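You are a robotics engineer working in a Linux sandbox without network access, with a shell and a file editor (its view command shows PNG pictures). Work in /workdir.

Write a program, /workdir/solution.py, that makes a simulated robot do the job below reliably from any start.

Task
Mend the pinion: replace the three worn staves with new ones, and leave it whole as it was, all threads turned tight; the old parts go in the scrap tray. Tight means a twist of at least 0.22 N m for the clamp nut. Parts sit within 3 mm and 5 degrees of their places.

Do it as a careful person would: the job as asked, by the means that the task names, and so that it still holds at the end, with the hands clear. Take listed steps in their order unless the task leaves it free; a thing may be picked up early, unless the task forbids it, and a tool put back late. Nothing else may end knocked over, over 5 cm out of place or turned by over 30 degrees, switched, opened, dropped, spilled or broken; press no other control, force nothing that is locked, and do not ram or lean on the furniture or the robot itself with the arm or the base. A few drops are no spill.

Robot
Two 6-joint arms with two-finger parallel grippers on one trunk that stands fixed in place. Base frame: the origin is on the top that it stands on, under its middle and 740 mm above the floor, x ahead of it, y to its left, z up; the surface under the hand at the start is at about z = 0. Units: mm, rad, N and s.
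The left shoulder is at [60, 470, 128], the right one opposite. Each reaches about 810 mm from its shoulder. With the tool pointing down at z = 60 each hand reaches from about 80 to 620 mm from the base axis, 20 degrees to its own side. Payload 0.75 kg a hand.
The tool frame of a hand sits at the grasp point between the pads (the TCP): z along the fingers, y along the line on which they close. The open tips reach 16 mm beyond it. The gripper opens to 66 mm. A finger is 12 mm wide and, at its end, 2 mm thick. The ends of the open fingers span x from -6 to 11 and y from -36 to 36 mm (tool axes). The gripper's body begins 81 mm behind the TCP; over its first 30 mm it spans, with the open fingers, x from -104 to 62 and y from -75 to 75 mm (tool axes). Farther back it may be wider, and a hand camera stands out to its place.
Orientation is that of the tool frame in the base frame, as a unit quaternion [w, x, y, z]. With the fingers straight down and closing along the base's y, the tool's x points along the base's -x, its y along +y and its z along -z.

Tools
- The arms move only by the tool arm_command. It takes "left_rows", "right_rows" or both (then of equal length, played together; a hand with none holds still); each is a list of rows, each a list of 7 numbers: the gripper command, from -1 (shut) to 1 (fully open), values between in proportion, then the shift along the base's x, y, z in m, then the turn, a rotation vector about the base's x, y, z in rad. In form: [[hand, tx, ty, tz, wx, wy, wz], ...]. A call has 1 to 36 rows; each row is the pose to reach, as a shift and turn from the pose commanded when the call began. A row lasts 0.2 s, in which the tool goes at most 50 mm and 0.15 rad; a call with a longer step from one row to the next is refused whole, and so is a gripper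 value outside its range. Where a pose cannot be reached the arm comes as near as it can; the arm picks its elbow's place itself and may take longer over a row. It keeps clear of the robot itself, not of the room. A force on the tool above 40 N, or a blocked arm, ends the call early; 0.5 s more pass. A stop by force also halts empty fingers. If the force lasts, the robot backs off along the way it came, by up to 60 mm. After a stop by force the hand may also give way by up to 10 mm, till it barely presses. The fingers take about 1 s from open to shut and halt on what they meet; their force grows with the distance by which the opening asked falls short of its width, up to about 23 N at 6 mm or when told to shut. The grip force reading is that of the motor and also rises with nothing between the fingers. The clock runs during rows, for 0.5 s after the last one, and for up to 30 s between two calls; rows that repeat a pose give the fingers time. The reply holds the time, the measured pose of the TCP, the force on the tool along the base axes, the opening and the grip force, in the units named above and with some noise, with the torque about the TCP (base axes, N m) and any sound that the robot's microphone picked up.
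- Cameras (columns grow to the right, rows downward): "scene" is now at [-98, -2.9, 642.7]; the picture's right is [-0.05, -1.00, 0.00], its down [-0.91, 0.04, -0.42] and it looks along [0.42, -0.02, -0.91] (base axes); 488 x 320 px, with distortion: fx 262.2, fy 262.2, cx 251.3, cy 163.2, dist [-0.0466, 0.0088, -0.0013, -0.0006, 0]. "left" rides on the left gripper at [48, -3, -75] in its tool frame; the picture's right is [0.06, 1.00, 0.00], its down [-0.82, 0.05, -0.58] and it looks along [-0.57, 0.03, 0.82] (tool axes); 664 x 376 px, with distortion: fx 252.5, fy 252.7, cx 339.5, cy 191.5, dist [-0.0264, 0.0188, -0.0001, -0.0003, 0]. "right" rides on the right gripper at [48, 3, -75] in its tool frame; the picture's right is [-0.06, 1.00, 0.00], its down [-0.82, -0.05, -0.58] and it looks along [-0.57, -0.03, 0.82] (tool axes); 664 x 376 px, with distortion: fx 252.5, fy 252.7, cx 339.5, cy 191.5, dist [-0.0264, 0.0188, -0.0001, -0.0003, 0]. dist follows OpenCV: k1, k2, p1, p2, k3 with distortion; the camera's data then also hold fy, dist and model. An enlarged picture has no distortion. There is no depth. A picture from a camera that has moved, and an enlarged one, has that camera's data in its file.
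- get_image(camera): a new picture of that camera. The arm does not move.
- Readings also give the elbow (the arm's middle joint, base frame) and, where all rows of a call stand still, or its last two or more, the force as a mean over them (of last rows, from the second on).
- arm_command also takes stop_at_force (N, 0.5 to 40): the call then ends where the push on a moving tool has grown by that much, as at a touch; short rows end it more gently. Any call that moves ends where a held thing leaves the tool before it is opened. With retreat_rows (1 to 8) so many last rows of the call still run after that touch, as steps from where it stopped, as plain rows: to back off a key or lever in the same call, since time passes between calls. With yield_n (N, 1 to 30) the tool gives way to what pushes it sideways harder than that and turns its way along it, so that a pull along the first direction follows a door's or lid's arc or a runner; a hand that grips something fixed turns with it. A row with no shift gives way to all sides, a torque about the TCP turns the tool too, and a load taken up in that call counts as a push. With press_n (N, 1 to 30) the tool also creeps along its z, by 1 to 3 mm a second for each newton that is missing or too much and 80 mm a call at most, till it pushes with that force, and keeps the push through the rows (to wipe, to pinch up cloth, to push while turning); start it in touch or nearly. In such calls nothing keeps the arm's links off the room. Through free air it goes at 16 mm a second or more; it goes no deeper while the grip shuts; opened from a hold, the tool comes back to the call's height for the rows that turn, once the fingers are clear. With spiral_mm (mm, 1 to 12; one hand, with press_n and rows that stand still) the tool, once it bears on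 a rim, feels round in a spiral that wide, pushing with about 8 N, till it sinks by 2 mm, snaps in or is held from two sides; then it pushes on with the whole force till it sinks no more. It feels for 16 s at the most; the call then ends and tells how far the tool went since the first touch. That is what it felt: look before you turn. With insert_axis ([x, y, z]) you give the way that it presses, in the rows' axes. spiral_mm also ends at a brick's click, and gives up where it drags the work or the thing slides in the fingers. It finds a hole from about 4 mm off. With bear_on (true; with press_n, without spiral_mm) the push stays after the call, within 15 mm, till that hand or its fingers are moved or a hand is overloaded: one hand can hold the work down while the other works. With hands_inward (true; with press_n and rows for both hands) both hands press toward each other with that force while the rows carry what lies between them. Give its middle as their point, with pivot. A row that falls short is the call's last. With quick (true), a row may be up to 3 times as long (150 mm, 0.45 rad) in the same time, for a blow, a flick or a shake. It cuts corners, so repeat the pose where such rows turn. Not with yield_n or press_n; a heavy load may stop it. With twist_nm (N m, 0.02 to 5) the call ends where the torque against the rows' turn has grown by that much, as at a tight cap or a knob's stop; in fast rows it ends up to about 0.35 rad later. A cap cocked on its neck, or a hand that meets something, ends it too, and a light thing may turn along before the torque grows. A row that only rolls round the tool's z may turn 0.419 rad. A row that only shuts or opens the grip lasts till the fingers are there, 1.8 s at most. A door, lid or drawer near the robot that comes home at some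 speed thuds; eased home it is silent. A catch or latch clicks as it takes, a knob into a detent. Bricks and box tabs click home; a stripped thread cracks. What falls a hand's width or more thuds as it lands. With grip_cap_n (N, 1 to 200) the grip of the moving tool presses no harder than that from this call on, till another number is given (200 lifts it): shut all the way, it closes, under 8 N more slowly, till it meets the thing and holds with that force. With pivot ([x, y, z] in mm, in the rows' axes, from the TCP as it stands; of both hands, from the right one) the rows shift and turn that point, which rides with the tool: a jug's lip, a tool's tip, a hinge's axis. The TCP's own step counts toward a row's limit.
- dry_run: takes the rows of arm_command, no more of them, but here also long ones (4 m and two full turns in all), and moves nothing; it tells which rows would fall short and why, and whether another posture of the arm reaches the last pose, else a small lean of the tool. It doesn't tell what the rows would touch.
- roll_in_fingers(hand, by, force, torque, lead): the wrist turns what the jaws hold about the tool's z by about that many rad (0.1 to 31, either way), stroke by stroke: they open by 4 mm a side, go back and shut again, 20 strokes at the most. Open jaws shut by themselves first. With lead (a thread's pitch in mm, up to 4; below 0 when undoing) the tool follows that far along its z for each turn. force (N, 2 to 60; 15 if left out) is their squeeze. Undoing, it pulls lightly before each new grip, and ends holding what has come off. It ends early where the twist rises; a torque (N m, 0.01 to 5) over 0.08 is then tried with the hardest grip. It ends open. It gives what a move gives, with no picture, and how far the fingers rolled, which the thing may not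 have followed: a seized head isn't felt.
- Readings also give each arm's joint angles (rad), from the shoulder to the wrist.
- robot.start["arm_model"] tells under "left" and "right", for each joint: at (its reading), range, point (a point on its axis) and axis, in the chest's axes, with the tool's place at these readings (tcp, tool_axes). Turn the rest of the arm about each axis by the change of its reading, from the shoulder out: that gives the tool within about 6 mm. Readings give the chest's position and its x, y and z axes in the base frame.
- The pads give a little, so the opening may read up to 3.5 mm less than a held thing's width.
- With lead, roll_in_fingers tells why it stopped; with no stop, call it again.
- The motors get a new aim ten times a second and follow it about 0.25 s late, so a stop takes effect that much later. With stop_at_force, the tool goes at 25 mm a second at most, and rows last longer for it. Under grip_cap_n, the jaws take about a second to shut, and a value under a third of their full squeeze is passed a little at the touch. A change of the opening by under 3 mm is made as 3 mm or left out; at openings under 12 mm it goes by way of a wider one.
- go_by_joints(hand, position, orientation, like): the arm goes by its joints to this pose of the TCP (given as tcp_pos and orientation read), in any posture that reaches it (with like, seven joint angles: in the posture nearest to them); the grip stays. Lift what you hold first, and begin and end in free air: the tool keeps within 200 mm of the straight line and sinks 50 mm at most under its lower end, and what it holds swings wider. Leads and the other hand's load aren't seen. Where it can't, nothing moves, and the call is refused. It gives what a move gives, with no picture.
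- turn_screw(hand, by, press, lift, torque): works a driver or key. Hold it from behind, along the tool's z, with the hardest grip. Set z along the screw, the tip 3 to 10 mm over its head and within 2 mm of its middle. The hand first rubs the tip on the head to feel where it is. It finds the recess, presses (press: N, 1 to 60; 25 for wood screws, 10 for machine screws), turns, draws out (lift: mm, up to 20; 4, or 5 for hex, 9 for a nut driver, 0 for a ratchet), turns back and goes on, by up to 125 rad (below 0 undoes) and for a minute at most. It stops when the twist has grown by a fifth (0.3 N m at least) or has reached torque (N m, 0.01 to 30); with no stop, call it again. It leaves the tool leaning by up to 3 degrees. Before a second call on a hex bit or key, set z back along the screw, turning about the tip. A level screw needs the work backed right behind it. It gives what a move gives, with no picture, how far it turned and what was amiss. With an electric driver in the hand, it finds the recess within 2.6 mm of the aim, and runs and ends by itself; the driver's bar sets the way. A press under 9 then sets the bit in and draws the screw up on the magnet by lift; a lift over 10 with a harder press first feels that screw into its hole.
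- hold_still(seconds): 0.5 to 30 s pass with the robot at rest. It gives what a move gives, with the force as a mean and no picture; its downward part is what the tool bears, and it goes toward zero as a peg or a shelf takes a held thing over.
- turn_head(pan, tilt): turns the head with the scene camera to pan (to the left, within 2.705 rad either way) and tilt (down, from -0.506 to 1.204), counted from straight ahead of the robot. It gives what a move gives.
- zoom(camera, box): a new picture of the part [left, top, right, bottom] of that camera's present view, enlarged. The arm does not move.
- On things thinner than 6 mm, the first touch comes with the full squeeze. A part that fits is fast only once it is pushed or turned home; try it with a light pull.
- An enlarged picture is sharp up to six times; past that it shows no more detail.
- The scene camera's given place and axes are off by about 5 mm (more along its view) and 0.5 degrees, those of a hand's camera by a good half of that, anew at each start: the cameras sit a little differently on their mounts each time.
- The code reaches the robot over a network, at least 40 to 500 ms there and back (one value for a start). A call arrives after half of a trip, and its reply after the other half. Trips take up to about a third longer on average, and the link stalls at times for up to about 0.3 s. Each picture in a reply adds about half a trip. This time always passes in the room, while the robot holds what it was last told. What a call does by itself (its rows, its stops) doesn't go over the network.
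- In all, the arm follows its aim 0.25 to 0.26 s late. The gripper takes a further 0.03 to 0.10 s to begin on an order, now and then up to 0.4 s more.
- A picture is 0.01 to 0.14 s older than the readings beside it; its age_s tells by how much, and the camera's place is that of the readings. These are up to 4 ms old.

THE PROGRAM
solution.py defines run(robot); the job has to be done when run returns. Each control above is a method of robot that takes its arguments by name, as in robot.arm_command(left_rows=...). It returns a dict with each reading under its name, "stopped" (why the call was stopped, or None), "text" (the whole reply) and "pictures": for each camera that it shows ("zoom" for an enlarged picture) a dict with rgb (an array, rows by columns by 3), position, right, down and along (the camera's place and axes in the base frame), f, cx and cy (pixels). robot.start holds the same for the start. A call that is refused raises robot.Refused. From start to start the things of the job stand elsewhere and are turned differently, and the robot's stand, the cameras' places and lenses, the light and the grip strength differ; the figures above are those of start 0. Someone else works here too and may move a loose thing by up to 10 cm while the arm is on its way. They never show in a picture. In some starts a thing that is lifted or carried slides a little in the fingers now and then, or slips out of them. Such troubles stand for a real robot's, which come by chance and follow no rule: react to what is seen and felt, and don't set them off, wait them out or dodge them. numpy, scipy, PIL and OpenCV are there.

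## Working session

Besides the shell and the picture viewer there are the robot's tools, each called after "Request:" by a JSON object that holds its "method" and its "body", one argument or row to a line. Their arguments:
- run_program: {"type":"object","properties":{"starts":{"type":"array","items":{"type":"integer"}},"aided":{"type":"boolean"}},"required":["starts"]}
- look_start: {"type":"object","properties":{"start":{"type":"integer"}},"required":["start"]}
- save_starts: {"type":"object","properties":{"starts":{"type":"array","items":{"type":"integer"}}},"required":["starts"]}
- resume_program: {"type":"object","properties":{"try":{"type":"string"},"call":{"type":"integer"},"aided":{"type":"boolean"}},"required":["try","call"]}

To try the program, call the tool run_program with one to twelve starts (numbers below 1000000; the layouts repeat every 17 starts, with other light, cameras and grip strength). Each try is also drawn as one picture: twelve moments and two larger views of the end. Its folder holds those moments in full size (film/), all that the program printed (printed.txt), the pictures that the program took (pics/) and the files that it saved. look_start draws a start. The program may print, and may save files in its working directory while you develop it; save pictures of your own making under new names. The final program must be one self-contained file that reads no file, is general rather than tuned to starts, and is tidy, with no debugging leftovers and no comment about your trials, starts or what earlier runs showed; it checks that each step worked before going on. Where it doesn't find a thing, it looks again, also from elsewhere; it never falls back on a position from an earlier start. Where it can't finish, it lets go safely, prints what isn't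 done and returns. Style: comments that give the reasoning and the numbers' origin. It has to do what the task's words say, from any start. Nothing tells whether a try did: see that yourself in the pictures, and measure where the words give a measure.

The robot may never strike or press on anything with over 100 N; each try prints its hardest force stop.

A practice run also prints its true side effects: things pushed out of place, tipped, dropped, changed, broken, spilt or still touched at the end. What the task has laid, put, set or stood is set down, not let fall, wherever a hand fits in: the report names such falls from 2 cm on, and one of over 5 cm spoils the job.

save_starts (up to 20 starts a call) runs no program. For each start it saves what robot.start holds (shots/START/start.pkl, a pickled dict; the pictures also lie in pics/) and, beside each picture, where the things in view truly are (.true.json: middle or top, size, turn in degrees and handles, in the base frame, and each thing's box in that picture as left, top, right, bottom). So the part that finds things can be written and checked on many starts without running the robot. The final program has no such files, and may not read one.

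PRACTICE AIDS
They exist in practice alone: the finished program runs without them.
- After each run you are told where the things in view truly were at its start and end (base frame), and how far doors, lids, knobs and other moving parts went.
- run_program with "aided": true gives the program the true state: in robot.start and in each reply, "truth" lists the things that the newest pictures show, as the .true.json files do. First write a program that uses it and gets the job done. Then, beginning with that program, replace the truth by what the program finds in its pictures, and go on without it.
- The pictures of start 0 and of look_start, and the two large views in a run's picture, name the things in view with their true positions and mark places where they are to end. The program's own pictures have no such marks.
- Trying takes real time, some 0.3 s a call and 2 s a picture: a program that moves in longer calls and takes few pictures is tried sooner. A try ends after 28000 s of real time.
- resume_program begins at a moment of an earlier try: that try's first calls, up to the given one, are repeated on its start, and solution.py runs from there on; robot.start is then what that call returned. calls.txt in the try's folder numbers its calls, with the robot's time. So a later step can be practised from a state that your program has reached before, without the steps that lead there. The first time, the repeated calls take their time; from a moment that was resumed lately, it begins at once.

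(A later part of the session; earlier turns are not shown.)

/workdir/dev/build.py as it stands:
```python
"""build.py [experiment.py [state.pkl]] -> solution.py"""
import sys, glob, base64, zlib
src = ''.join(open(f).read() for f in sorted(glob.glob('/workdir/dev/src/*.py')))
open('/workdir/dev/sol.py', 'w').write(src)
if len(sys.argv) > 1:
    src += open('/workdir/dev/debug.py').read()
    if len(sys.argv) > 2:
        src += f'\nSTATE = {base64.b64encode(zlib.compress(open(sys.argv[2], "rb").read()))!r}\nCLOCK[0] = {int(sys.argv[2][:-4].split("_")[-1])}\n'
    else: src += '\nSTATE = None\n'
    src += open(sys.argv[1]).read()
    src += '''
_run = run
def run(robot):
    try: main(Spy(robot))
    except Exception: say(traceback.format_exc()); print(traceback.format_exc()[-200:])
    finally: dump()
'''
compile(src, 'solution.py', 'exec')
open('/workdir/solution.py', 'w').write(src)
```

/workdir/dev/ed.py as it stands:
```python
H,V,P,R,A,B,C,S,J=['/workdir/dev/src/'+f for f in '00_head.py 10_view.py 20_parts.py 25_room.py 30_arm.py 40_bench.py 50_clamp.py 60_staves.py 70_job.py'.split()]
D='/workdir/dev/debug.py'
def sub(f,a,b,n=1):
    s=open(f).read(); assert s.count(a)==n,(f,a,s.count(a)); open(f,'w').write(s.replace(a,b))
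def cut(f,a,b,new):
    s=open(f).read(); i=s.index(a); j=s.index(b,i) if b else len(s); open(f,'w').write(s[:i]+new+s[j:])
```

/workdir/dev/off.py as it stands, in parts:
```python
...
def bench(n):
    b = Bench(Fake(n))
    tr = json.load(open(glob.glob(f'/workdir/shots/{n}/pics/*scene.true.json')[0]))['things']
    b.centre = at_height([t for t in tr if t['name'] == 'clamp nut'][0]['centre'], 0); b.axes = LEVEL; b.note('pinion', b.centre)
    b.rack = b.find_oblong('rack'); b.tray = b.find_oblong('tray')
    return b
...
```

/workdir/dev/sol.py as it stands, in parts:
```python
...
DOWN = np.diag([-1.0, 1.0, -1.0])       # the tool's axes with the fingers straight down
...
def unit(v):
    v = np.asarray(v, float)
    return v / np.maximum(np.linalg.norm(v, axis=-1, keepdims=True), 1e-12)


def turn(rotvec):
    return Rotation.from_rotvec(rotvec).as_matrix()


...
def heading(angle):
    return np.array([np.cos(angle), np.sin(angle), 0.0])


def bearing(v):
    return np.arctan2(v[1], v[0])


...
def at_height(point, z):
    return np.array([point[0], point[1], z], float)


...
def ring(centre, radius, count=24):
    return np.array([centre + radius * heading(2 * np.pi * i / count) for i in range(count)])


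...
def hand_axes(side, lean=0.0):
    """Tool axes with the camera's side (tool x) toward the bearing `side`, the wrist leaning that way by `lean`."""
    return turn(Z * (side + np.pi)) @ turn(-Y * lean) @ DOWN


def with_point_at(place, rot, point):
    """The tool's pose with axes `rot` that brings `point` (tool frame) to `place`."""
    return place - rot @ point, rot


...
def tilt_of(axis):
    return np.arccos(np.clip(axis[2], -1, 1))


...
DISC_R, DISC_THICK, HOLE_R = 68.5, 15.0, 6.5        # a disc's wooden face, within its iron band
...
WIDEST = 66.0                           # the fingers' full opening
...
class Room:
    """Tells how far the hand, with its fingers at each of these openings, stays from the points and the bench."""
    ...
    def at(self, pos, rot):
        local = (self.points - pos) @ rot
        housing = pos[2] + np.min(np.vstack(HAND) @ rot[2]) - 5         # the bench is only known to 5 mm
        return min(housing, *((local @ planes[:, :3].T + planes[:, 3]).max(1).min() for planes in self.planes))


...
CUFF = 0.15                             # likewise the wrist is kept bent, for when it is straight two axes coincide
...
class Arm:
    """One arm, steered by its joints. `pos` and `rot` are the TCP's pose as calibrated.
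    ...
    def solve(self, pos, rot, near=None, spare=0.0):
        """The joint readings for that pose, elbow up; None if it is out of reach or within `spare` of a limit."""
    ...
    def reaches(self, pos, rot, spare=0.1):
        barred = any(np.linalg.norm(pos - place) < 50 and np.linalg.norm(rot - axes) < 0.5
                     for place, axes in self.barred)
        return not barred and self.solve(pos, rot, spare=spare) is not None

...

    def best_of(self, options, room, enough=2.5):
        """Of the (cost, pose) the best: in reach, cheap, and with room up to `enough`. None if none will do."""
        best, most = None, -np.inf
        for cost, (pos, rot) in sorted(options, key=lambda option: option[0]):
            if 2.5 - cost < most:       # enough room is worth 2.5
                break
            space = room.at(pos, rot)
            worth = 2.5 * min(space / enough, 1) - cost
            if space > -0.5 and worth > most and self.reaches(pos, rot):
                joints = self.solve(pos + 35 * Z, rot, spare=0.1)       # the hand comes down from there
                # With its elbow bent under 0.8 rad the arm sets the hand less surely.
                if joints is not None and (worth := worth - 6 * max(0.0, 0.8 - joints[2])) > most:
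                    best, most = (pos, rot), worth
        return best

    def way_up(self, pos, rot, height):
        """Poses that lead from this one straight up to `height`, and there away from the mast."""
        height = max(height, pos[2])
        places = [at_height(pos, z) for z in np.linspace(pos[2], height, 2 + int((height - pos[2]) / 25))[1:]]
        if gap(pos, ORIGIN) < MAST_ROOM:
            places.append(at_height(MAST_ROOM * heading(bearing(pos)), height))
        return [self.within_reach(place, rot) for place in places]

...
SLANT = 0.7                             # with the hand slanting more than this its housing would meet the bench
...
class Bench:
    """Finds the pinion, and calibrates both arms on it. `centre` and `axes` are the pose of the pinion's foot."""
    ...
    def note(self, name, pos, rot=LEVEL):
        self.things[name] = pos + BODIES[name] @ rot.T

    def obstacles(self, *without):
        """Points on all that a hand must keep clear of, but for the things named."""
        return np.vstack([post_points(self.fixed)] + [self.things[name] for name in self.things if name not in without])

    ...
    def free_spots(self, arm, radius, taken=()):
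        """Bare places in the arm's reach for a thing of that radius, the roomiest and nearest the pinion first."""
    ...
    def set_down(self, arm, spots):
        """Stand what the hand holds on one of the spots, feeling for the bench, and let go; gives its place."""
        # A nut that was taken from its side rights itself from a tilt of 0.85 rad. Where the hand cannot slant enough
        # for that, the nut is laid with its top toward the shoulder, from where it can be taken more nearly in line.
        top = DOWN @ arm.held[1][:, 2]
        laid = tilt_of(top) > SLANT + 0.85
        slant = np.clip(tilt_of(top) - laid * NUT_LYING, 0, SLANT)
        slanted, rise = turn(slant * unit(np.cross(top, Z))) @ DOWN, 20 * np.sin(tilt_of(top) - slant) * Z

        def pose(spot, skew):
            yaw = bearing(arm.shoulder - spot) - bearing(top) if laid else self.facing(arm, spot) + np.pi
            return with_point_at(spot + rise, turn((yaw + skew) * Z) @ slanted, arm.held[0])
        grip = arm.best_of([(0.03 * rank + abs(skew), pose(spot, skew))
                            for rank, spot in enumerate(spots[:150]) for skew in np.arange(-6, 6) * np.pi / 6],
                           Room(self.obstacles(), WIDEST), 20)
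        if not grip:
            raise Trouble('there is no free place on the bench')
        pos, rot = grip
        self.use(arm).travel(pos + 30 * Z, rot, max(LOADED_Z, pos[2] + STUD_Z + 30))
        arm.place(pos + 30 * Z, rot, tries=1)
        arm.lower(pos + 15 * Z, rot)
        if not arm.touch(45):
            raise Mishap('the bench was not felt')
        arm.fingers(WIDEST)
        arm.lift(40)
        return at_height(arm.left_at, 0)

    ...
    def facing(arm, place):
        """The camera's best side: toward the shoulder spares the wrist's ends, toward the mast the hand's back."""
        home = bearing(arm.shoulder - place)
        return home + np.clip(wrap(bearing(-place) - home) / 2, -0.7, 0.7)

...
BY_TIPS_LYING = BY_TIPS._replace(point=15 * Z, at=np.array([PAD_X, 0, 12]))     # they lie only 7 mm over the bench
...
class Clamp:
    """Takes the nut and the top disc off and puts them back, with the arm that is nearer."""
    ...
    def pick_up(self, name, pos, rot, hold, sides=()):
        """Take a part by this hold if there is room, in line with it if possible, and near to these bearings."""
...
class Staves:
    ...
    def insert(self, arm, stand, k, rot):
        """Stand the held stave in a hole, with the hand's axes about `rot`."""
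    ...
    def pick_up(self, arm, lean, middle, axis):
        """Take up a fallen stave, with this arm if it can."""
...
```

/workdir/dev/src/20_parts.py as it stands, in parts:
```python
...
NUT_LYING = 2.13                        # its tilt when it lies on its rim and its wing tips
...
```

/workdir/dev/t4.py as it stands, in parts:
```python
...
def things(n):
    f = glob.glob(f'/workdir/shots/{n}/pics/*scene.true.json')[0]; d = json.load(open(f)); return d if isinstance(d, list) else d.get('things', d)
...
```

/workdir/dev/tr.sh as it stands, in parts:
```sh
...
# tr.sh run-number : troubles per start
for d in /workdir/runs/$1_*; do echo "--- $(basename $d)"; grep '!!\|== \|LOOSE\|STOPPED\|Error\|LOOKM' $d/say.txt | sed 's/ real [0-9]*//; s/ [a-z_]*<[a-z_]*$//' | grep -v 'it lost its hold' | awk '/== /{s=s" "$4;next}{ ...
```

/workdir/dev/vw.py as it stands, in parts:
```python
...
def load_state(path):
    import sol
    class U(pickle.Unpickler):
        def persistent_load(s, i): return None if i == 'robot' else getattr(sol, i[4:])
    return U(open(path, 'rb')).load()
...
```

```bash
cd /workdir && for s in 4 2 12; do echo "--- $s"; grep "!!\|GRIP\|TEXT" runs/050_start$s/say.txt | sed 's/pick_up<<genexpr>/PICK/; s/set_down<nut_off/SET/' | grep -v "regrip" | cut -c1-250 | head -26; done; cat dev/src/25_room.py
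```

```text
--- 4
[120 315s] GRIP SET left [255.33 335.92  21.88] side -174.21 lean -0.11 room 45.09
[136 347s] GRIP PICK left [257.33 334.46  20.94] side -173.95 lean 0.99 room 42.81
[141 362s] !! TOOK tilt 1 rel 0 w 53.20 [257. 335.  -0.]
[143 369s] TEXT arm_command ['heard: thud']
[144 371s] !! SLIP nut 251 [253. 284. 226.]
[154 396s] GRIP PICK left [263.54 295.84  21.6 ] side -146.66 lean 42.79 room 19.72
[159 418s] !! TOOK tilt 180 rel 138 w 53.20 [268. 299.  25.]
[159 418s] GRIP SET left [333.13 397.84  20.54] side 165.02 lean -15.82 room 41.38
[176 454s] GRIP PICK left [328.92 398.65  18.7 ] side 165.35 lean 25.98 room 43.35
[184 480s] !! TOOK tilt 123 rel 97 w 53.20 [343. 395.  15.]
[187 486s] GRIP SET left [248.15 341.34  30.68] side 145.79 lean -0.00 room 28.12
[211 532s] GRIP PICK left [242.43 343.69  19.73] side 145.61 lean 25.49 room 10.62
[216 553s] !! TOOK tilt 123 rel 97 w 53.20 [255. 336.  16.]
[219 558s] GRIP SET left [248.63 341.05  31.64] side 145.59 lean -0.00 room 27.58
[243 605s] GRIP PICK left [243.61 344.19  19.53] side 145.13 lean 25.48 room 11.34
[251 632s] !! TOOK tilt 123 rel 97 w 53.20 [256. 336.  15.]
[254 637s] GRIP SET left [246.73 342.24  30.59] side 146.05 lean -0.00 room 29.79
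[277 682s] GRIP PICK left [243.71 344.23  18.98] side 145.11 lean 25.56 room 10.83
[284 707s] !! TOOK tilt 123 rel 97 w 53.20 [256. 336.  15.]
[287 712s] GRIP SET left [246.8  342.23  30.81] side 145.91 lean -0.00 room 29.73
[311 759s] GRIP PICK left [242.31 343.96  19.42] side 146.12 lean 25.54 room 10.08
[317 782s] !! TOOK tilt 123 rel 97 w 53.20 [255. 336.  15.]
[320 787s] GRIP SET left [247.01 342.21  30.13] side 145.35 lean -0.00 room 29.58
[344 834s] GRIP PICK left [240.77 344.02  19.53] side 146.10 lean 25.44 room 9.29
[350 857s] !! TOOK tilt 123 rel 97 w 53.20 [253. 336.  15.]
[353 862s] GRIP SET left [248.13 341.36  30.88] side 145.76 lean -0.00 room 28.16
--- 2
[125 342s] GRIP SET left [ 15.26 179.38  20.88] side 41.30 lean 0.11 room 33.15
[146 395s] GRIP PICK left [ 35.31 246.97  20.57] side 41.17 lean -0.46 room 8.22
[153 417s] !! TOOK tilt 1 rel 0 w 53.10 [ 36. 247.  -0.]
[155 424s] TEXT arm_command ['heard: thud']
[156 427s] !! SLIP nut 152 [ 77. 174. 226.]
[166 453s] GRIP PICK left None
[166 453s] GRIP PICK left [ 75.54 177.78  21.19] side 169.80 lean 5.73 room 5.51
[171 475s] !! TOOK tilt 123 rel 6 w 10.60 [ 75. 173.  14.]
[171 475s] GRIP SET left [486.46 179.59  24.36] side 173.01 lean 6.04 room 32.84
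[191 516s] GRIP PICK left [486.22 198.12  16.38] side 83.80 lean 42.84 room 17.60
[197 540s] !! TOOK tilt 123 rel 80 w 53.10 [484. 180.  13.]
[200 547s] GRIP SET left [ 16.14 216.1   30.98] side 40.08 lean -40.11 room 15.56
[220 590s] GRIP PICK left [ 17.21 217.86  20.2 ] side 40.48 lean 0.68 room 32.43
[225 605s] !! TOOK tilt 1 rel 0 w 53.10 [ 18. 218.  -1.]
[228 615s] TEXT arm_command ['heard: thud']
[229 618s] !! SLIP nut 199 [ 30. 199. 228.]
[243 660s] GRIP PICK left None
[243 660s] GRIP PICK left [ 71.99 217.51  20.63] side 34.06 lean -0.00 room -0.22
[248 682s] !! TOOK tilt 123 rel 1 w 10.60 [ 78. 215.  14.]
[248 682s] GRIP SET left [273.27 397.48  27.26] side -161.83 lean 0.40 room 55.64
[266 721s] GRIP PICK left [283.51 366.52  17.04] side -70.98 lean 42.91 room 18.57
[273 746s] !! TOOK tilt 123 rel 80 w 53.10 [278. 384.  14.]
[277 756s] GRIP SET left [ 15.71 215.77  31.44] side 40.13 lean -40.11 room 16.03
[297 799s] GRIP PICK left [ 16.69 217.32  20.03] side 39.04 lean 0.63 room 32.01
[305 820s] !! TOOK tilt 1 rel 0 w 53.10 [ 17. 218.  -1.]
[307 828s] TEXT arm_command ['heard: thud']
--- 12
[118 308s] TEXT arm_command ['stopped in row 5 (left hand): the held thing left the tool; the commanded pose is now the measured one']
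[118 308s] !! Mishap the left arm was stopped: stopped in row 5 (left hand): the held thing left the tool; the commanded pose is now the measured one play<follow
[135 347s] TEXT arm_command ['stopped in row 6 (left hand): the held thing left the tool; the commanded pose is now the measured one']
[135 347s] !! Mishap the left arm was stopped: stopped in row 6 (left hand): the held thing left the tool; the commanded pose is now the measured one play<follow
[155 396s] GRIP SET left [110.78 145.1   20.51] side 139.19 lean 0.08 room 23.53
[175 444s] GRIP PICK left [115.96  83.14  20.07] side 143.35 lean 1.08 room 0.10
[181 463s] !! TOOK tilt 1 rel 0 w 53.00 [116.  83.  -1.]
[183 470s] TEXT arm_command ['heard: thud']
[184 472s] !! SLIP nut 113 [180.  68. 227.]
[196 505s] GRIP PICK left [190.36  63.62  19.71] side 149.36 lean 41.23 room 6.34
[204 527s] !! TOOK tilt 1 rel 40 w 53.20 [193.  63.  -1.]
[204 527s] GRIP SET left [121.99 157.58  21.46] side 141.64 lean 40.11 room 27.95
[221 563s] GRIP PICK left [125.34 153.86  20.31] side 142.13 lean 0.83 room 20.03
[227 579s] !! TOOK tilt 1 rel 0 w 53.00 [125. 154.  -1.]
[229 587s] TEXT arm_command ['heard: thud']
[230 590s] !! SLIP nut 198 [127. 153. 229.]
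[244 632s] GRIP PICK left [134.14 106.01  18.94] side -1.62 lean 2.55 room 11.63
[253 663s] !! TOOK tilt 123 rel 120 w 53.20 [125. 106.  15.]
[253 663s] GRIP SET left [ 98.43 237.74  22.32] side 99.17 lean -0.00 room 49.18
[271 703s] GRIP PICK left [ 96.9  243.99  18.18] side 99.46 lean 25.34 room 16.80
[279 729s] !! TOOK tilt 123 rel 97 w 53.00 [ 99. 230.  14.]
[282 735s] GRIP SET left [122.13 142.04  30.16] side 100.52 lean -0.00 room 29.28
[306 784s] GRIP PICK left [119.94 146.65  17.83] side 101.55 lean 25.58 room 37.87
[314 811s] !! TOOK tilt 123 rel 97 w 53.00 [123. 132.  14.]
[317 817s] GRIP SET left [122.02 142.22  30.21] side 100.98 lean -0.00 room 30.28
[342 868s] GRIP PICK left [119.12 148.    17.78] side 101.18 lean 25.64 room 37.88


# ---------------------------------------------------------------------------------------------------------------
# The hand's shape, and the room it needs

WIDEST = 66.0                           # the fingers' full opening
PAD_X, TIP_Z = 3.5, 16.0                # the pads' middle lies beside the roll axis; the tips lie beyond the TCP
PADS = np.array([PAD_X, 0.0, TIP_Z / 2])            # the middle of the part of the pads that does the holding


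def finger_outline(width):
    """The fingertips' edges in the tool frame, as measured in the hand cameras' pictures."""
    edges = []
    for s in (-1, 1):
        y = s * width / 2
        edges += [line_edge([7, y, TIP_Z], [1, y, TIP_Z], s * Y, RED, 10),
                  line_edge([-1.6, y, 13], [-7.8, y, -24], s * Y, RED, 16),
                  line_edge([9.4, y + s * 2.9, 13], [13.8, y + s * 20.8, -16], -s * Y - Z, RED, 16)]
    edges = np.vstack(edges)
    return edges, np.zeros(len(edges), bool)


def finger_bodies(width):
    """The fingers as convex bodies in the tool frame, as measured with the other hand's camera."""
    finger = np.vstack([box((-1.5, 9), (0, 2), [TIP_Z]), box((-16, 20), (0, 21), [-24]),
                        box((-27, 29), (6, 26), [-54]), box((-20, 22), (8, 26), [-78])])
    return [finger * [1, s, 1] + [0, s * width / 2, 0] for s in (-1, 1)]


# The gripper's housing with the camera, the fingers' rail, and the wrist.
HAND = [box((-104, 70), (-24, 24), (-74, -130)), box((-40, 40), (-75, 75), (-72, -112)),
        box((-40, 40), (-40, 40), (-112, -240))]


def post_points(posts):
    """Points on the surface of upright cylinders (foot, radius, low, high)."""
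    return np.vstack([ring(at_height(foot, z), radius, 10 + int(radius / 3))
                      for foot, radius, low, high in posts for z in np.arange(high, low, -max(8, radius / 2))])


# Points on each thing, in its own frame; on the pinion they lie too close for a fingertip to pass between them.
# The leaflet's place is only found to 10 mm, so it is taken that much larger.
DISC_TOP = np.vstack([post_points([(ORIGIN, HUB_R, DISC_THICK, HUB_TOP)])] +
                     [ring(DISC_THICK * Z, radius, 30) for radius in (31, 42, 53, 63)])
BODIES = {'pinion': np.vstack([DISC_Z * Z + DISC_TOP, post_points([(ORIGIN, 5, NUT_Z, STUD_Z)])] +
                              [ring(z * Z, DISC_R + 7, 70) for z in np.arange(DISC_Z + DISC_THICK, 0, -8)]),
          'nut': post_points([(ORIGIN, 28, 0, 25)]),
          'disc': np.vstack([post_points([(ORIGIN, DISC_R + 3, 0, DISC_THICK)]), DISC_TOP]),
          'tray': oblong_edges(TRAY, TRAY_RIM_Z, ANY)[:, 0],
          'rack': np.vstack([oblong_edges(RACK, RACK_TOP_Z, ANY)[:, 0],
                             post_points([(k * RACK_PITCH * X, STAVE_R, RACK_TOP_Z, 105) for k in (-1, 0, 1)])]),
          'leaflet': np.vstack([box([x - 10], range(-220, 221, 22), [z]) for x, _, z in np.linspace(*LEAFLET[1:3], 13)]
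                               + [box([106], (-220, 220), [0])])}


class Room:
    """Tells how far the hand, with its fingers at each of these openings, stays from the points and the bench."""

    def __init__(self, points, *openings):
        bodies = HAND + [finger for opening in openings for finger in finger_bodies(opening)]
        self.planes, self.points = [ConvexHull(body).equations for body in bodies], points

    def at(self, pos, rot):
        local = (self.points - pos) @ rot
        housing = pos[2] + np.min(np.vstack(HAND) @ rot[2]) - 5         # the bench is only known to 5 mm
        return min(housing, *((local @ planes[:, :3].T + planes[:, 3]).max(1).min() for planes in self.planes))
```

```bash
cd /workdir && grep -n "out of reach" -B8 -A6 runs/050_start4/say.txt | grep -v FIT | cut -c1-260 | head -60; echo; awk 'NR>=1' runs/050_start2/say.txt | grep -n "SLIP" ; grep -v "FIT" runs/050_start2/say.txt | sed -n '/\[307 /,$p' | cut -c1-170 | head -50
```

```text
534-[510 1212s] GRIP pick_up<<genexpr> left [227.77 354.48  19.09] side 138.56 lean 19.78 room 10.81
535-[511 1222s]   l.travel (1) come_down pos [227.2 352.9  50.1] lag [ 0.3 -0.6  1. ] w 65.90 tz 0.02 
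536-[512 1224s]   l.place (1) come_down pos [227.4 352.8  47.4] lag [0. 0. 0.] w 65.90 tz 0.01 
537:[513 1227s] TEXT arm_command ["left hand out of reach, approached as far as the arm can: row 8 (row 8: the arm would meet the robot's body; short by 6.0 mm and 0.0 rad)"]
538:[513 1227s] !! Mishap the left arm was stopped: a pose was out of reach play<follow
539-[515 1229s]   l.fingers 66.00 (1) come_clear pos [227.2 355.1  24.2] lag [ 0.1 -0.5 -0.3] w 65.90 tz -0.01 
540-[516 1232s]   l.glide (1) come_clear pos [225.7 358.3  51.9] lag [-1.4  2.8 -2.6] w 65.90 tz 0.02 
541:[516 1232s] OUT n NUT the left arm was stopped: a pose was out of reach
542-[516 1232s] == let_go real 946
543-[516 1232s] CHECKPOINT let_go
544-[519 1238s]   l.travel (3) use pos [289.1 400.3 319.3] lag [-0.9  0.3 -0.7] w 65.90 tz -0.04 

155:[156 427s] !! SLIP nut 152 [ 77. 174. 226.]
246:[229 618s] !! SLIP nut 199 [ 30. 199. 228.]
348:[308 830s] !! SLIP nut 114 [ 81. 130. 227.]
[307 828s] TEXT arm_command ['heard: thud']
[307 828s]   l.fingers 66.00 (1) drop pos [ 81.5 129.8 226.7] lag [ 0.6  0.3 -0.6] w 65.90 tz 0.03 
[308 830s] !! SLIP nut 114 [ 81. 130. 227.]
[310 833s]   l.fingers 66.00 (1) come_clear pos [ 81.5 129.8 226.9] lag [ 0.5  0.3 -0.4] w 65.90 tz 0.00 
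[311 835s]   l.glide (1) come_clear pos [ 81.7 131.3 255.5] lag [ 0.7  1.8 -1.8] w 65.90 tz -0.05 
[311 835s] == nut_off real 653
[311 835s] CHECKPOINT nut_off
[312 842s]   l.travel (1) look_down pos [ 73.1 132.8 130.3] lag [-0.2  0.4  0.4] w 65.90 tz 0.03 
[314 851s]   l.travel (1) look_down pos [ 53.9 153.5 220. ] lag [ 0.6  0.3 -0. ] w 65.90 tz -0.03 
[316 857s]   l.travel (1) use pos [290.2 401.3 319.7] lag [ 0.2  1.3 -0.3] w 65.90 tz 0.00 
[317 857s] LEAFLET [ 400.28 -142.02    5.94] 0.96
[319 860s] LEAFLET [ 398.58 -142.03    6.73] 0.98
[321 862s] LEAFLET [ 400.55 -141.7     5.56] 1.00
[323 865s] LEAFLET [ 398.48 -139.85    5.94] 0.99
[324 872s]   l.travel (1) look_down pos [154.3  82.4 350. ] lag [-1.   2.7  1. ] w 65.90 tz 0.02 
[326 876s]   l.travel (1) look_down pos [240.9 -63.9 198.6] lag [-1.3  3.5  4.3] w 65.90 tz 0.01 
[328 885s]   l.travel (1) look_down pos [242.9 -58.2 196.6] lag [-1.2  3.4  3. ] w 65.90 tz -0.03 
[330 893s]   l.travel (1) look_down pos [223.8  59.2 220. ] lag [-0.5  1.1  0. ] w 65.90 tz 0.00 
[332 896s]   l.travel (1) look_down pos [146.  169.3 223.7] lag [0.9 1.3 3.7] w 65.90 tz 0.02 
[334 902s]   l.travel (1) look_down pos [153.7  71.7 221.6] lag [1.3 2.5 0.6] w 65.90 tz 0.00 
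[336 913s]   l.travel (1) look_down pos [181.9  11.2 221.4] lag [-0.6  1.7  0.4] w 65.90 tz 0.03 
[339 926s]   l.travel (2) look_down pos [ 25.3 139.4 219.3] lag [-1.5  0.9 -0.7] w 65.90 tz 0.04 
[341 933s]   l.travel (1) look_down pos [154.9 -36.6 220.2] lag [0.3 2.5 0.2] w 65.90 tz -0.13 
[343 939s]   l.travel (1) look_down pos [ 267.5 -171.8   62.1] lag [ 1.3  2.7 -0.5] w 65.90 tz -0.02 
[345 948s]   l.travel (1) look_down pos [ 267.7 -173.1   63. ] lag [0.5 0.6 0.7] w 65.90 tz -0.03 
[347 959s]   l.travel (1) look_down pos [ 94.2 297.1 220.4] lag [ 1.1 -0.2  0.4] w 65.90 tz -0.07 
[349 967s]   l.travel (1) look_down pos [146.5 175.4  65.8] lag [1.1 0.4 0.8] w 65.90 tz -0.07 
[351 978s]   l.travel (1) look_down pos [132.6 172.5 131.7] lag [ 0.3 -0.9  1.8] w 65.90 tz -0.04 
[353 988s]   l.travel (1) look_down pos [128.7 -91.3 203.2] lag [-1.7  3.1 -0.3] w 65.90 tz 0.02 
[355 994s]   l.travel (1) look_down pos [ 110.8 -261.2   60.2] lag [-0.1  1.8  4.7] w 65.90 tz 0.00 
[357 1006s]   l.travel (1) look_down pos [ 117.4 -255.4   50.8] lag [ 1.2  2.8 -0.6] w 65.90 tz 0.00 
[358 1006s] !! Trouble the nut was not found find_nut<nut_off
[360 1013s]   l.fingers 66.00 (1) come_clear pos [ 117.4 -255.8   51.9] lag [1.2 2.3 0.5] w 65.90 tz 0.02 
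[361 1015s]   l.glide (1) come_clear pos [ 118.1 -255.7   80.8] lag [ 1.9  2.4 -0.6] w 65.90 tz -0.06 
[363 1024s]   l.travel (2) look_down pos [ 72.6 134.9 129.4] lag [-0.7  2.4 -0.6] w 65.90 tz 0.06 
[365 1033s]   l.travel (1) look_down pos [ 54.4 154.5 219.1] lag [ 1.   1.3 -0.9] w 65.90 tz 0.03 
[367 1039s]   l.travel (1) use pos [288.  401.1 318.8] lag [-2.   1.1 -1.2] w 65.90 tz -0.08 
[369 1040s] LEAFLET [ 400.12 -142.04    5.57] 0.99
[371 1043s] LEAFLET [ 398.19 -141.81    6.97] 1.00
[373 1046s] LEAFLET [ 401.17 -141.85    5.49] 0.99
[375 1048s] LEAFLET [ 398.39 -139.79    5.95] 1.00
[376 1055s]   l.travel (1) look_down pos [155.7  80.  349.6] lag [0.4 0.4 0.6] w 65.90 tz -0.01 
[378 1062s]   l.travel (1) look_down pos [ 69.7  97.5 195.6] lag [0.1 0.9 1.6] w 65.90 tz 0.05 
[381 1077s]   l.travel (2) look_down pos [102.4 116.  350.3] lag [0.7 3.  0.3] w 65.90 tz 0.02 
[383 1088s]   l.travel (1) look_down pos [223.9  59.8 220. ] lag [-0.4  1.6  0.1] w 65.90 tz 0.04 
[385 1092s]   l.travel (1) look_down pos [146.3 170.2 221.4] lag [1.2 2.2 1.4] w 65.90 tz 0.01 
[387 1097s]   l.travel (1) look_down pos [153.7  72.1 220.8] lag [-1.4  2.8 -0.2] w 65.90 tz -0.01 
[389 1108s]   l.travel (1) look_down pos [185.1  10.3 221. ] lag [-0.4  0.5  0. ] w 65.90 tz -0.06 
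[392 1122s]   l.travel (2) look_down pos [ 27.6 139.2 221.1] lag [0.7 0.7 1.1] w 65.90 tz -0.01 
[394 1129s]   l.travel (1) look_down pos [152.3 -35.6 223.8] lag [-2.3  3.6  3.8] w 65.90 tz -0.01 
```

View /workdir/runs/050_start2/film.png

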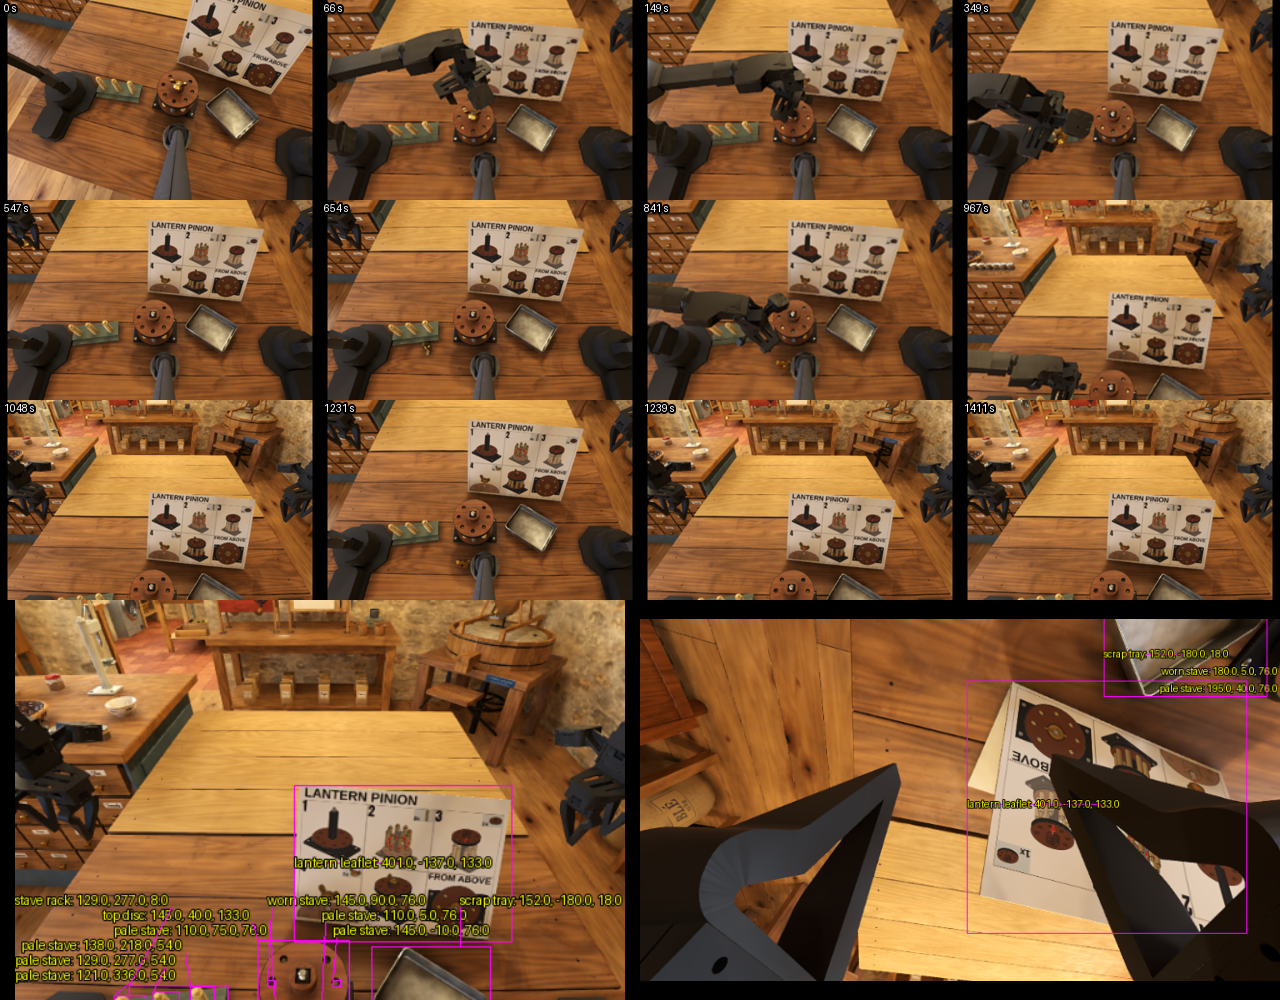

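```bash
cd /workdir && cat > /tmp/e.py <<'EOF'
import sys; sys.path.insert(0,'/workdir/dev')
from ed import *
cut(B, "        # A nut that was taken from its side rights itself from a tilt", "        if not grip:", '''        # A nut that was taken from its side rights itself from a tilt of 0.85 rad. Where the hand cannot slant enough
        # for that, the nut is laid so that the hand can then come at it with the greatest slant toward its top.
        top = DOWN @ arm.held[1][:, 2]
        laid, hinge = tilt_of(top) > SLANT + 0.85, unit(np.cross(top, Z))
        slant = np.clip(tilt_of(top) - laid * NUT_LYING, 0, SLANT)
        rise, rots = 20 * np.sin(tilt_of(top) - slant) * Z, [turn(slant * hinge) @ DOWN, turn(-SLANT * hinge) @ DOWN]
        options = []
        for rank, spot in enumerate(spots[:150]):
            for skew in np.arange(-6, 6) * np.pi / 6:
                yaw = turn((self.facing(arm, spot) + skew + np.pi) * Z)
                poses = [with_point_at(spot + rise, yaw @ rots[0], arm.held[0]), (spot + 18 * Z, yaw @ rots[1])]
                options.append((0.03 * rank + abs(skew), *poses[:1 + laid]))
        grip = arm.best_of(options, Room(self.obstacles(), WIDEST), 20)
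''')
cut(A, "    def best_of(self, options", "    def way_up(", '''    def best_of(self, options, room, enough=2.5):
        """Of the (cost, pose, poses to follow ...) the best pose: in reach, cheap, and with room up to `enough`."""
        best, most = None, -np.inf
        for cost, *poses in sorted(options, key=lambda option: option[0]):
            if 2.5 - cost < most:       # enough room is worth 2.5
                break
            space = min(room.at(*pose) for pose in poses)
            worth = 2.5 * min(space / enough, 1) - cost
            if space > -0.5 and worth > most and all(self.reaches(*pose) for pose in poses):
                pos, rot = poses[0]
                joints = self.solve(pos + 35 * Z, rot, spare=0.1)       # the hand comes down from there
                # With its elbow bent under 0.8 rad the arm sets the hand less surely.
                if joints is not None and (worth := worth - 6 * max(0.0, 0.8 - joints[2])) > most:
                    best, most = (pos, rot), worth
        return best

''')
EOF
python3 /tmp/e.py && python3 dev/build.py dev/y15.py && sed -n '/def load_state/,/^$/p' dev/vw.py; ls runs/050_start0/*.pkl | head -3; grep -n "best_of" dev/src/*.py
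```

```text
def load_state(path):
    import sol
    class U(pickle.Unpickler):
        def persistent_load(s, i): return None if i == 'robot' else getattr(sol, i[4:])
    return U(open(path, 'rb')).load()
if __name__ == '__main__':
    # vw.py run cols scale tagprefix...
    run = last() if sys.argv[1] == '-' else sys.argv[1]
    V = [v for v in views(run) if len(sys.argv) < 5 or any(v.tag.startswith(t) or str(v.d['call']) == t for t in sys.argv[4:])]
    sheet([show(v, v.d.get('pts'), float(sys.argv[3])) for v in V], int(sys.argv[2])); print([(v.tag, v.d['call']) for v in V])
runs/050_start0/state_let_go_613.pkl
runs/050_start0/state_nut_off_154.pkl
runs/050_start0/state_nut_off_204.pkl
dev/src/30_arm.py:114:    def best_of(self, options, room, enough=2.5):
dev/src/40_bench.py:189:        grip = arm.best_of(options, Room(self.obstacles(), WIDEST), 20)
dev/src/50_clamp.py:129:        if not (grip := arm.best_of(grips, Room(points, hold.opening, hold.width), 8)):
dev/src/50_clamp.py:160:            if pose := arm.best_of(within, Room(points, 0), 12):
dev/src/60_staves.py:154:        return arm.best_of(grips, Room(points, STAVE_OPENING, 2 * STAVE_R))
```

```bash
cd /workdir && cat > dev/t40.py <<'EOF'
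import sys, glob, time; sys.path.insert(0,'/workdir/dev')
import numpy as np, sol, vw
from sol import *
class Done(Exception): pass
rng = np.random.default_rng(0); tot = bad = 0
seen = set()
for path in sorted(glob.glob('runs/04[23]_start*/state_nut_off_*.pkl')):
    s = int(path.split('start')[1].split('/')[0]) % 17
    if s in seen: continue
    seen.add(s)
    st = vw.load_state(path); bench = st[0]; clamp = st[1] or Clamp(bench); arm = clamp.arm
    for a in bench.arms: a.limits[4, 0] = CUFF
    Bench.overviews = lambda self: iter([self.first])
    bench.note('pinion', bench.centre); bench.things.pop('nut', None)
    spots = bench.free_spots(arm, 35, [ring(spot, 95) for spot in bench.free_spots(arm, DISC_R)[:1]])
    out = []
    for rel in (100, 125):
        for sg in (-1, 1):
            rot = DOWN.T @ turn(sg * np.radians(rel) * Y) @ turn(np.pi / 2 * Z)
            arm.held = (BY_TIPS_LYING.at - rot @ BY_TIPS_LYING.point, rot)
            got = []
            def travel(self, pos, rot, h): got.append((pos - 30 * Z, rot)); raise Done
            Arm.travel = travel; bench.out = arm
            t = time.time()
            try: bench.set_down(arm, spots)
            except Done: pass
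            except Trouble as e: out.append('NONE'); continue
            t = time.time() - t
            pos, r = got[0]; npos, nrot = pos + r @ arm.held[0], r @ arm.held[1]
            leans = []
            for k in range(4):
                b = bearing(nrot[:, 2]) + rng.normal(0, 0.08)
                R = turn((b + np.pi / 2) * Z) @ turn(NUT_LYING * X)
                p = at_height(npos, 15) + np.r_[rng.normal(0, 6, 2), 0]
                g = []
                def cd(self, pos, rot, opening=0): g.append(rot); raise Done
                Arm.come_down = cd
                try: clamp.pick_up('nut', p, R, BY_TIPS_LYING)
                except Done: pass
                l = np.degrees(tilt_of(-(g[0].T @ R)[:, 2])) if g else 999
                leans.append(round(l)); tot += 1; bad += l > 88.5
            out.append(f'{at_height(npos,0)[:2].round()} {leans} {t:.1f}s')
    print(s, *out)
print(bad, tot)
EOF
python3 dev/t40.py
```

```text
4 [244. 324.] [80, 80, 80, 80] 0.0s [244. 336.] [92, 92, 103, 86] 0.8s [244. 324.] [80, 80, 80, 80] 0.0s [244. 336.] [92, 86, 103, 97] 0.8s
5 [ 304. -408.] [86, 80, 80, 80] 0.1s [ 256. -396.] [86, 86, 80, 86] 0.6s [ 304. -408.] [80, 80, 80, 80] 0.1s [ 256. -396.] [86, 86, 86, 86] 0.6s
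6 [ 28. 168.] [80, 80, 80, 80] 0.0s [ 16. 180.] [86, 103, 86, 86] 0.8s [ 28. 168.] [80, 80, 80, 80] 0.0s [ 16. 180.] [103, 80, 80, 97] 0.8s
7 [ 52. 168.] [80, 80, 80, 80] 0.0s [ 16. 180.] [103, 86, 86, 103] 1.0s [ 52. 180.] [80, 80, 80, 80] 0.1s [ 16. 180.] [86, 86, 80, 97] 1.0s
8 [520. 216.] [80, 80, 80, 80] 0.1s [ 16. 216.] [86, 86, 80, 86] 0.8s [520. 216.] [80, 80, 80, 80] 0.1s [ 16. 216.] [86, 86, 86, 86] 0.8s
10 [424. 108.] [86, 80, 80, 80] 0.1s [388. 120.] [86, 92, 109, 97] 0.8s [424. 108.] [80, 80, 86, 80] 0.1s [388. 120.] [103, 92, 103, 103] 0.8s
11 [ 172. -300.] [80, 80, 80, 80] 0.1s [ 172. -300.] [115, 103, 109, 109] 0.2s [ 172. -300.] [80, 80, 80, 80] 0.1s [ 172. -300.] [109, 109, 103, 115] 0.2s
12 [124. 132.] [80, 80, 80, 80] 0.1s [ 88. 156.] [86, 86, 86, 86] 1.2s [124. 144.] [80, 80, 80, 80] 0.1s [ 88. 156.] [92, 86, 92, 92] 1.2s
13 [496. 180.] [80, 86, 80, 80] 0.1s [244. 372.] [86, 92, 97, 86] 1.1s [496. 180.] [80, 80, 80, 80] 0.1s [244. 372.] [92, 97, 92, 97] 1.1s
14 [ 64. 168.] [80, 80, 80, 80] 0.0s [ 64. 168.] [109, 86, 86, 86] 0.8s [ 64. 168.] [80, 80, 80, 80] 0.0s [ 64. 168.] [86, 86, 86, 86] 0.8s
15 [496. 180.] [80, 80, 80, 80] 0.0s [484. 300.] [86, 92, 92, 86] 1.3s [496. 180.] [80, 80, 80, 80] 0.0s [484. 300.] [92, 92, 92, 92] 1.3s
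16 [ 364. -396.] [80, 80, 80, 80] 0.2s [ 352. -408.] [86, 86, 86, 80] 1.0s [ 364. -396.] [80, 80, 80, 80] 0.2s [ 352. -408.] [80, 86, 86, 80] 1.0s
0 [436. 120.] [80, 80, 80, 80] 0.1s [376. 108.] [120, 120, 97, 120] 0.8s [436. 108.] [80, 80, 80, 80] 0.1s [376. 108.] [92, 120, 92, 97] 0.8s
1 [ 364. -120.] [80, 80, 80, 80] 0.6s [ 328. -144.] [86, 92, 92, 103] 0.8s [ 352. -132.] [86, 80, 86, 80] 0.7s [ 328. -144.] [92, 97, 97, 92] 0.8s
2 [ 28. 180.] [80, 80, 80, 80] 0.1s [ 16. 180.] [86, 97, 86, 103] 0.8s [496. 180.] [80, 80, 86, 80] 0.1s [ 16. 180.] [103, 97, 86, 97] 0.8s
3 [520. 216.] [80, 80, 80, 80] 0.1s [520. 264.] [97, 92, 97, 92] 1.5s [520. 216.] [80, 80, 80, 80] 0.1s [520. 264.] [97, 86, 92, 97] 1.6s
9 [ 400. -156.] [109, 80, 80, 126] 0.5s [ 400. -180.] [92, 86, 92, 97] 1.8s [ 400. -156.] [120, 80, 80, 80] 0.6s [ 400. -180.] [86, 86, 92, 97] 1.7s
78 272
```

```bash
cd /workdir && cat > /tmp/e.py <<'EOF'
import sys; sys.path.insert(0,'/workdir/dev')
from ed import *
cut(B, "        laid, hinge = tilt_of(top)", "        grip = arm.best_of(options", '''        laid = tilt_of(top) > SLANT + 0.85
        slant = np.clip(tilt_of(top) - laid * NUT_LYING, 0, SLANT)
        slanted, rise = turn(slant * unit(np.cross(top, Z))) @ DOWN, 20 * np.sin(tilt_of(top) - slant) * Z
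        options = []
        for rank, spot in enumerate(spots[:150]):
            for skew in np.arange(-6, 6) * np.pi / 6:
                yaw = self.facing(arm, spot) + skew + np.pi
                again = [(spot + 18 * Z, hand_axes(yaw + bearing(top), SLANT))] if laid else []
                pose = with_point_at(spot + rise, turn(yaw * Z) @ slanted, arm.held[0])
                options.append((0.03 * rank + abs(skew), pose, *again))
''')
EOF
python3 /tmp/e.py && python3 dev/build.py dev/y15.py && python3 dev/t40.py
```

```text
4 [244. 324.] [80, 80, 80, 80] 0.1s [220. 348.] [92, 86, 86, 86] 0.1s [244. 324.] [80, 80, 80, 80] 0.1s [220. 348.] [86, 86, 86, 86] 0.1s
5 [ 304. -408.] [86, 80, 80, 80] 0.1s [ 256. -396.] [86, 86, 80, 86] 0.0s [ 304. -408.] [80, 80, 80, 80] 0.1s [ 256. -396.] [86, 86, 86, 86] 0.0s
6 [ 28. 168.] [80, 80, 80, 80] 0.1s [ 16. 204.] [86, 86, 86, 86] 0.1s [ 28. 168.] [80, 80, 80, 80] 0.1s [ 16. 204.] [86, 86, 86, 86] 0.1s
7 [ 52. 168.] [80, 80, 80, 80] 0.1s [ 16. 204.] [86, 86, 86, 86] 0.1s [ 52. 180.] [80, 80, 80, 80] 0.1s [ 16. 204.] [86, 86, 86, 86] 0.1s
8 [520. 216.] [80, 80, 80, 80] 0.1s [ 16. 216.] [86, 86, 80, 86] 0.1s [520. 216.] [80, 80, 80, 80] 0.1s [ 16. 216.] [86, 86, 86, 86] 0.1s
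10 [424. 108.] [86, 80, 80, 80] 0.1s [400. 132.] [86, 92, 97, 92] 0.1s [424. 108.] [80, 80, 86, 80] 0.1s [400. 132.] [92, 92, 97, 92] 0.1s
11 [ 172. -300.] [80, 80, 80, 80] 0.1s [ 256. -408.] [80, 80, 80, 80] 0.0s [ 172. -300.] [80, 80, 80, 80] 0.1s [ 256. -408.] [80, 80, 80, 80] 0.0s
12 [124. 132.] [80, 80, 80, 80] 0.1s [100. 192.] [86, 86, 86, 86] 0.2s [124. 144.] [80, 80, 80, 80] 0.1s [100. 192.] [86, 86, 86, 80] 0.2s
13 [496. 180.] [80, 86, 80, 80] 0.1s [460. 180.] [80, 86, 97, 80] 0.2s [496. 180.] [80, 80, 80, 80] 0.1s [460. 180.] [92, 92, 86, 92] 0.2s
14 [ 64. 168.] [80, 80, 80, 80] 0.1s [ 52. 180.] [86, 86, 86, 86] 0.1s [ 64. 168.] [80, 80, 80, 80] 0.1s [ 52. 180.] [86, 86, 86, 86] 0.1s
15 [496. 180.] [80, 80, 80, 80] 0.1s [484. 300.] [86, 92, 92, 86] 0.2s [496. 180.] [80, 80, 80, 80] 0.1s [484. 300.] [92, 92, 92, 92] 0.2s
16 [ 364. -396.] [80, 80, 80, 80] 0.2s [ 340. -408.] [80, 80, 80, 80] 0.2s [ 364. -396.] [80, 80, 80, 80] 0.2s [ 340. -408.] [80, 80, 80, 80] 0.2s
0 [436. 120.] [80, 80, 80, 80] 0.2s [400. 132.] [97, 97, 97, 92] 0.1s [436. 108.] [80, 80, 80, 80] 0.2s [400. 132.] [92, 92, 92, 97] 0.1s
1 [ 364. -120.] [80, 80, 80, 80] 0.6s [ 328. -144.] [92, 92, 92, 97] 0.6s [ 352. -132.] [86, 80, 86, 80] 0.7s [ 328. -144.] [97, 92, 97, 92] 0.6s
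2 [ 28. 180.] [80, 80, 80, 80] 0.1s [ 16. 204.] [86, 86, 86, 86] 0.1s [496. 180.] [80, 80, 86, 80] 0.1s [ 16. 204.] [86, 86, 86, 86] 0.1s
3 [520. 216.] [80, 80, 80, 80] 0.1s [520. 264.] [97, 92, 97, 92] 0.2s [520. 216.] [80, 80, 80, 80] 0.1s [520. 264.] [97, 86, 92, 97] 0.2s
9 [ 400. -156.] [109, 80, 80, 126] 0.5s [ 352. -168.] [80, 86, 86, 86] 0.7s [ 400. -156.] [120, 80, 80, 80] 0.5s [ 352. -168.] [86, 80, 86, 86] 0.7s
44 272
```

```bash
cd /workdir && cat > /tmp/e.py <<'EOF'
import sys; sys.path.insert(0,'/workdir/dev')
from ed import *
cut(A, "                pos, rot = poses[0]\n", "        return best\n", '''                above = [self.solve(pos + 35 * Z, rot, spare=0.1) for pos, rot in poses]    # it comes down from there
                # With its elbow bent under 0.8 rad the arm sets the hand less surely.
                worth -= max(np.inf if joints is None else 6 * max(0.0, 0.8 - joints[2]) for joints in above)
                if worth > most:
                    best, most = poses[0], worth
''')
sub(B, '''                again = [(spot + 18 * Z, hand_axes(yaw + bearing(top), SLANT))] if laid else []
''', '''                side = yaw + bearing(top)
                again = [(spot + 18 * Z + 35 * heading(side), hand_axes(side, SLANT))] if laid else []
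''')
EOF
python3 /tmp/e.py && python3 dev/build.py dev/y15.py && python3 dev/t40.py
```

```text
4 [244. 288.] [80, 80, 80, 80] 0.1s [244. 324.] [103, 80, 80, 80] 0.1s [244. 288.] [80, 80, 80, 80] 0.1s [244. 324.] [80, 80, 80, 80] 0.1s
5 [ 304. -408.] [86, 80, 80, 80] 0.2s [ 256. -396.] [86, 86, 80, 86] 0.0s [ 304. -408.] [80, 80, 80, 80] 0.2s [ 256. -396.] [86, 86, 86, 86] 0.0s
6 [ 28. 168.] [80, 80, 80, 80] 0.1s [ 16. 216.] [86, 86, 86, 86] 0.1s [ 28. 168.] [80, 80, 80, 80] 0.1s [ 16. 216.] [86, 86, 86, 86] 0.1s
7 [ 52. 168.] [80, 80, 80, 80] 0.1s [ 16. 216.] [86, 86, 86, 86] 0.1s [ 52. 180.] [80, 80, 80, 80] 0.1s [ 16. 216.] [86, 86, 86, 86] 0.1s
8 [520. 216.] [80, 80, 80, 80] 0.1s [ 16. 216.] [86, 86, 80, 86] 0.1s [520. 216.] [80, 80, 80, 80] 0.1s [ 16. 216.] [86, 86, 86, 86] 0.1s
10 [472. 144.] [80, 80, 80, 80] 0.4s [388. 120.] [80, 80, 86, 80] 0.2s [472. 144.] [80, 80, 80, 80] 0.4s [388. 120.] [80, 80, 80, 80] 0.2s
11 [ 172. -300.] [80, 80, 80, 80] 0.0s [ 256. -408.] [80, 80, 80, 80] 0.1s [ 172. -300.] [80, 80, 80, 80] 0.0s [ 256. -408.] [80, 80, 80, 80] 0.1s
12 [124. 132.] [80, 80, 80, 80] 0.1s [ 76. 216.] [86, 86, 86, 86] 0.4s [124. 144.] [80, 80, 80, 80] 0.1s [ 76. 216.] [86, 86, 86, 86] 0.5s
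13 [244. 360.] [80, 80, 80, 80] 0.2s [244. 360.] [80, 80, 80, 80] 0.2s [244. 360.] [80, 80, 80, 80] 0.2s [244. 360.] [86, 80, 80, 80] 0.2s
14 [ 64. 168.] [80, 80, 80, 80] 0.1s [ 52. 180.] [86, 86, 86, 86] 0.1s [ 64. 168.] [80, 80, 80, 80] 0.1s [ 52. 180.] [86, 86, 86, 86] 0.1s
15 [496. 180.] [80, 80, 80, 80] 0.1s [496. 180.] [80, 80, 80, 80] 0.3s [496. 180.] [80, 80, 80, 80] 0.1s [496. 180.] [80, 80, 80, 80] 0.3s
16 [ 364. -396.] [80, 80, 80, 80] 0.2s [ 352. -396.] [80, 80, 80, 80] 0.3s [ 364. -396.] [80, 80, 80, 80] 0.2s [ 352. -396.] [80, 80, 80, 80] 0.3s
0 [436. 108.] [80, 80, 80, 80] 0.4s [376. 108.] [86, 80, 80, 80] 0.1s [436. 108.] [80, 80, 80, 80] 0.4s [376. 108.] [80, 80, 80, 80] 0.1s
1 [ 304. -408.] [80, 80, 80, 80] 0.7s [ 304. -408.] [80, 80, 80, 80] 0.7s [ 304. -408.] [80, 80, 80, 80] 0.7s [ 304. -408.] [80, 80, 80, 80] 0.7s
2 [ 28. 180.] [80, 80, 80, 80] 0.1s [ 16. 216.] [86, 86, 86, 86] 0.1s [496. 180.] [80, 80, 86, 80] 0.1s [ 16. 216.] [86, 86, 86, 86] 0.1s
3 [556. 288.] [80, 80, 80, 80] 0.2s [508. 192.] [80, 80, 80, 80] 0.3s [556. 288.] [80, 80, 80, 80] 0.2s [508. 192.] [80, 80, 80, 80] 0.3s
9 [ 412. -156.] [97, 80, 80, 120] 0.7s [ 388. -144.] [80, 80, 80, 80] 1.2s [ 412. -156.] [109, 80, 80, 80] 0.8s [ 388. -144.] [80, 80, 80, 80] 1.2s
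4 272
```

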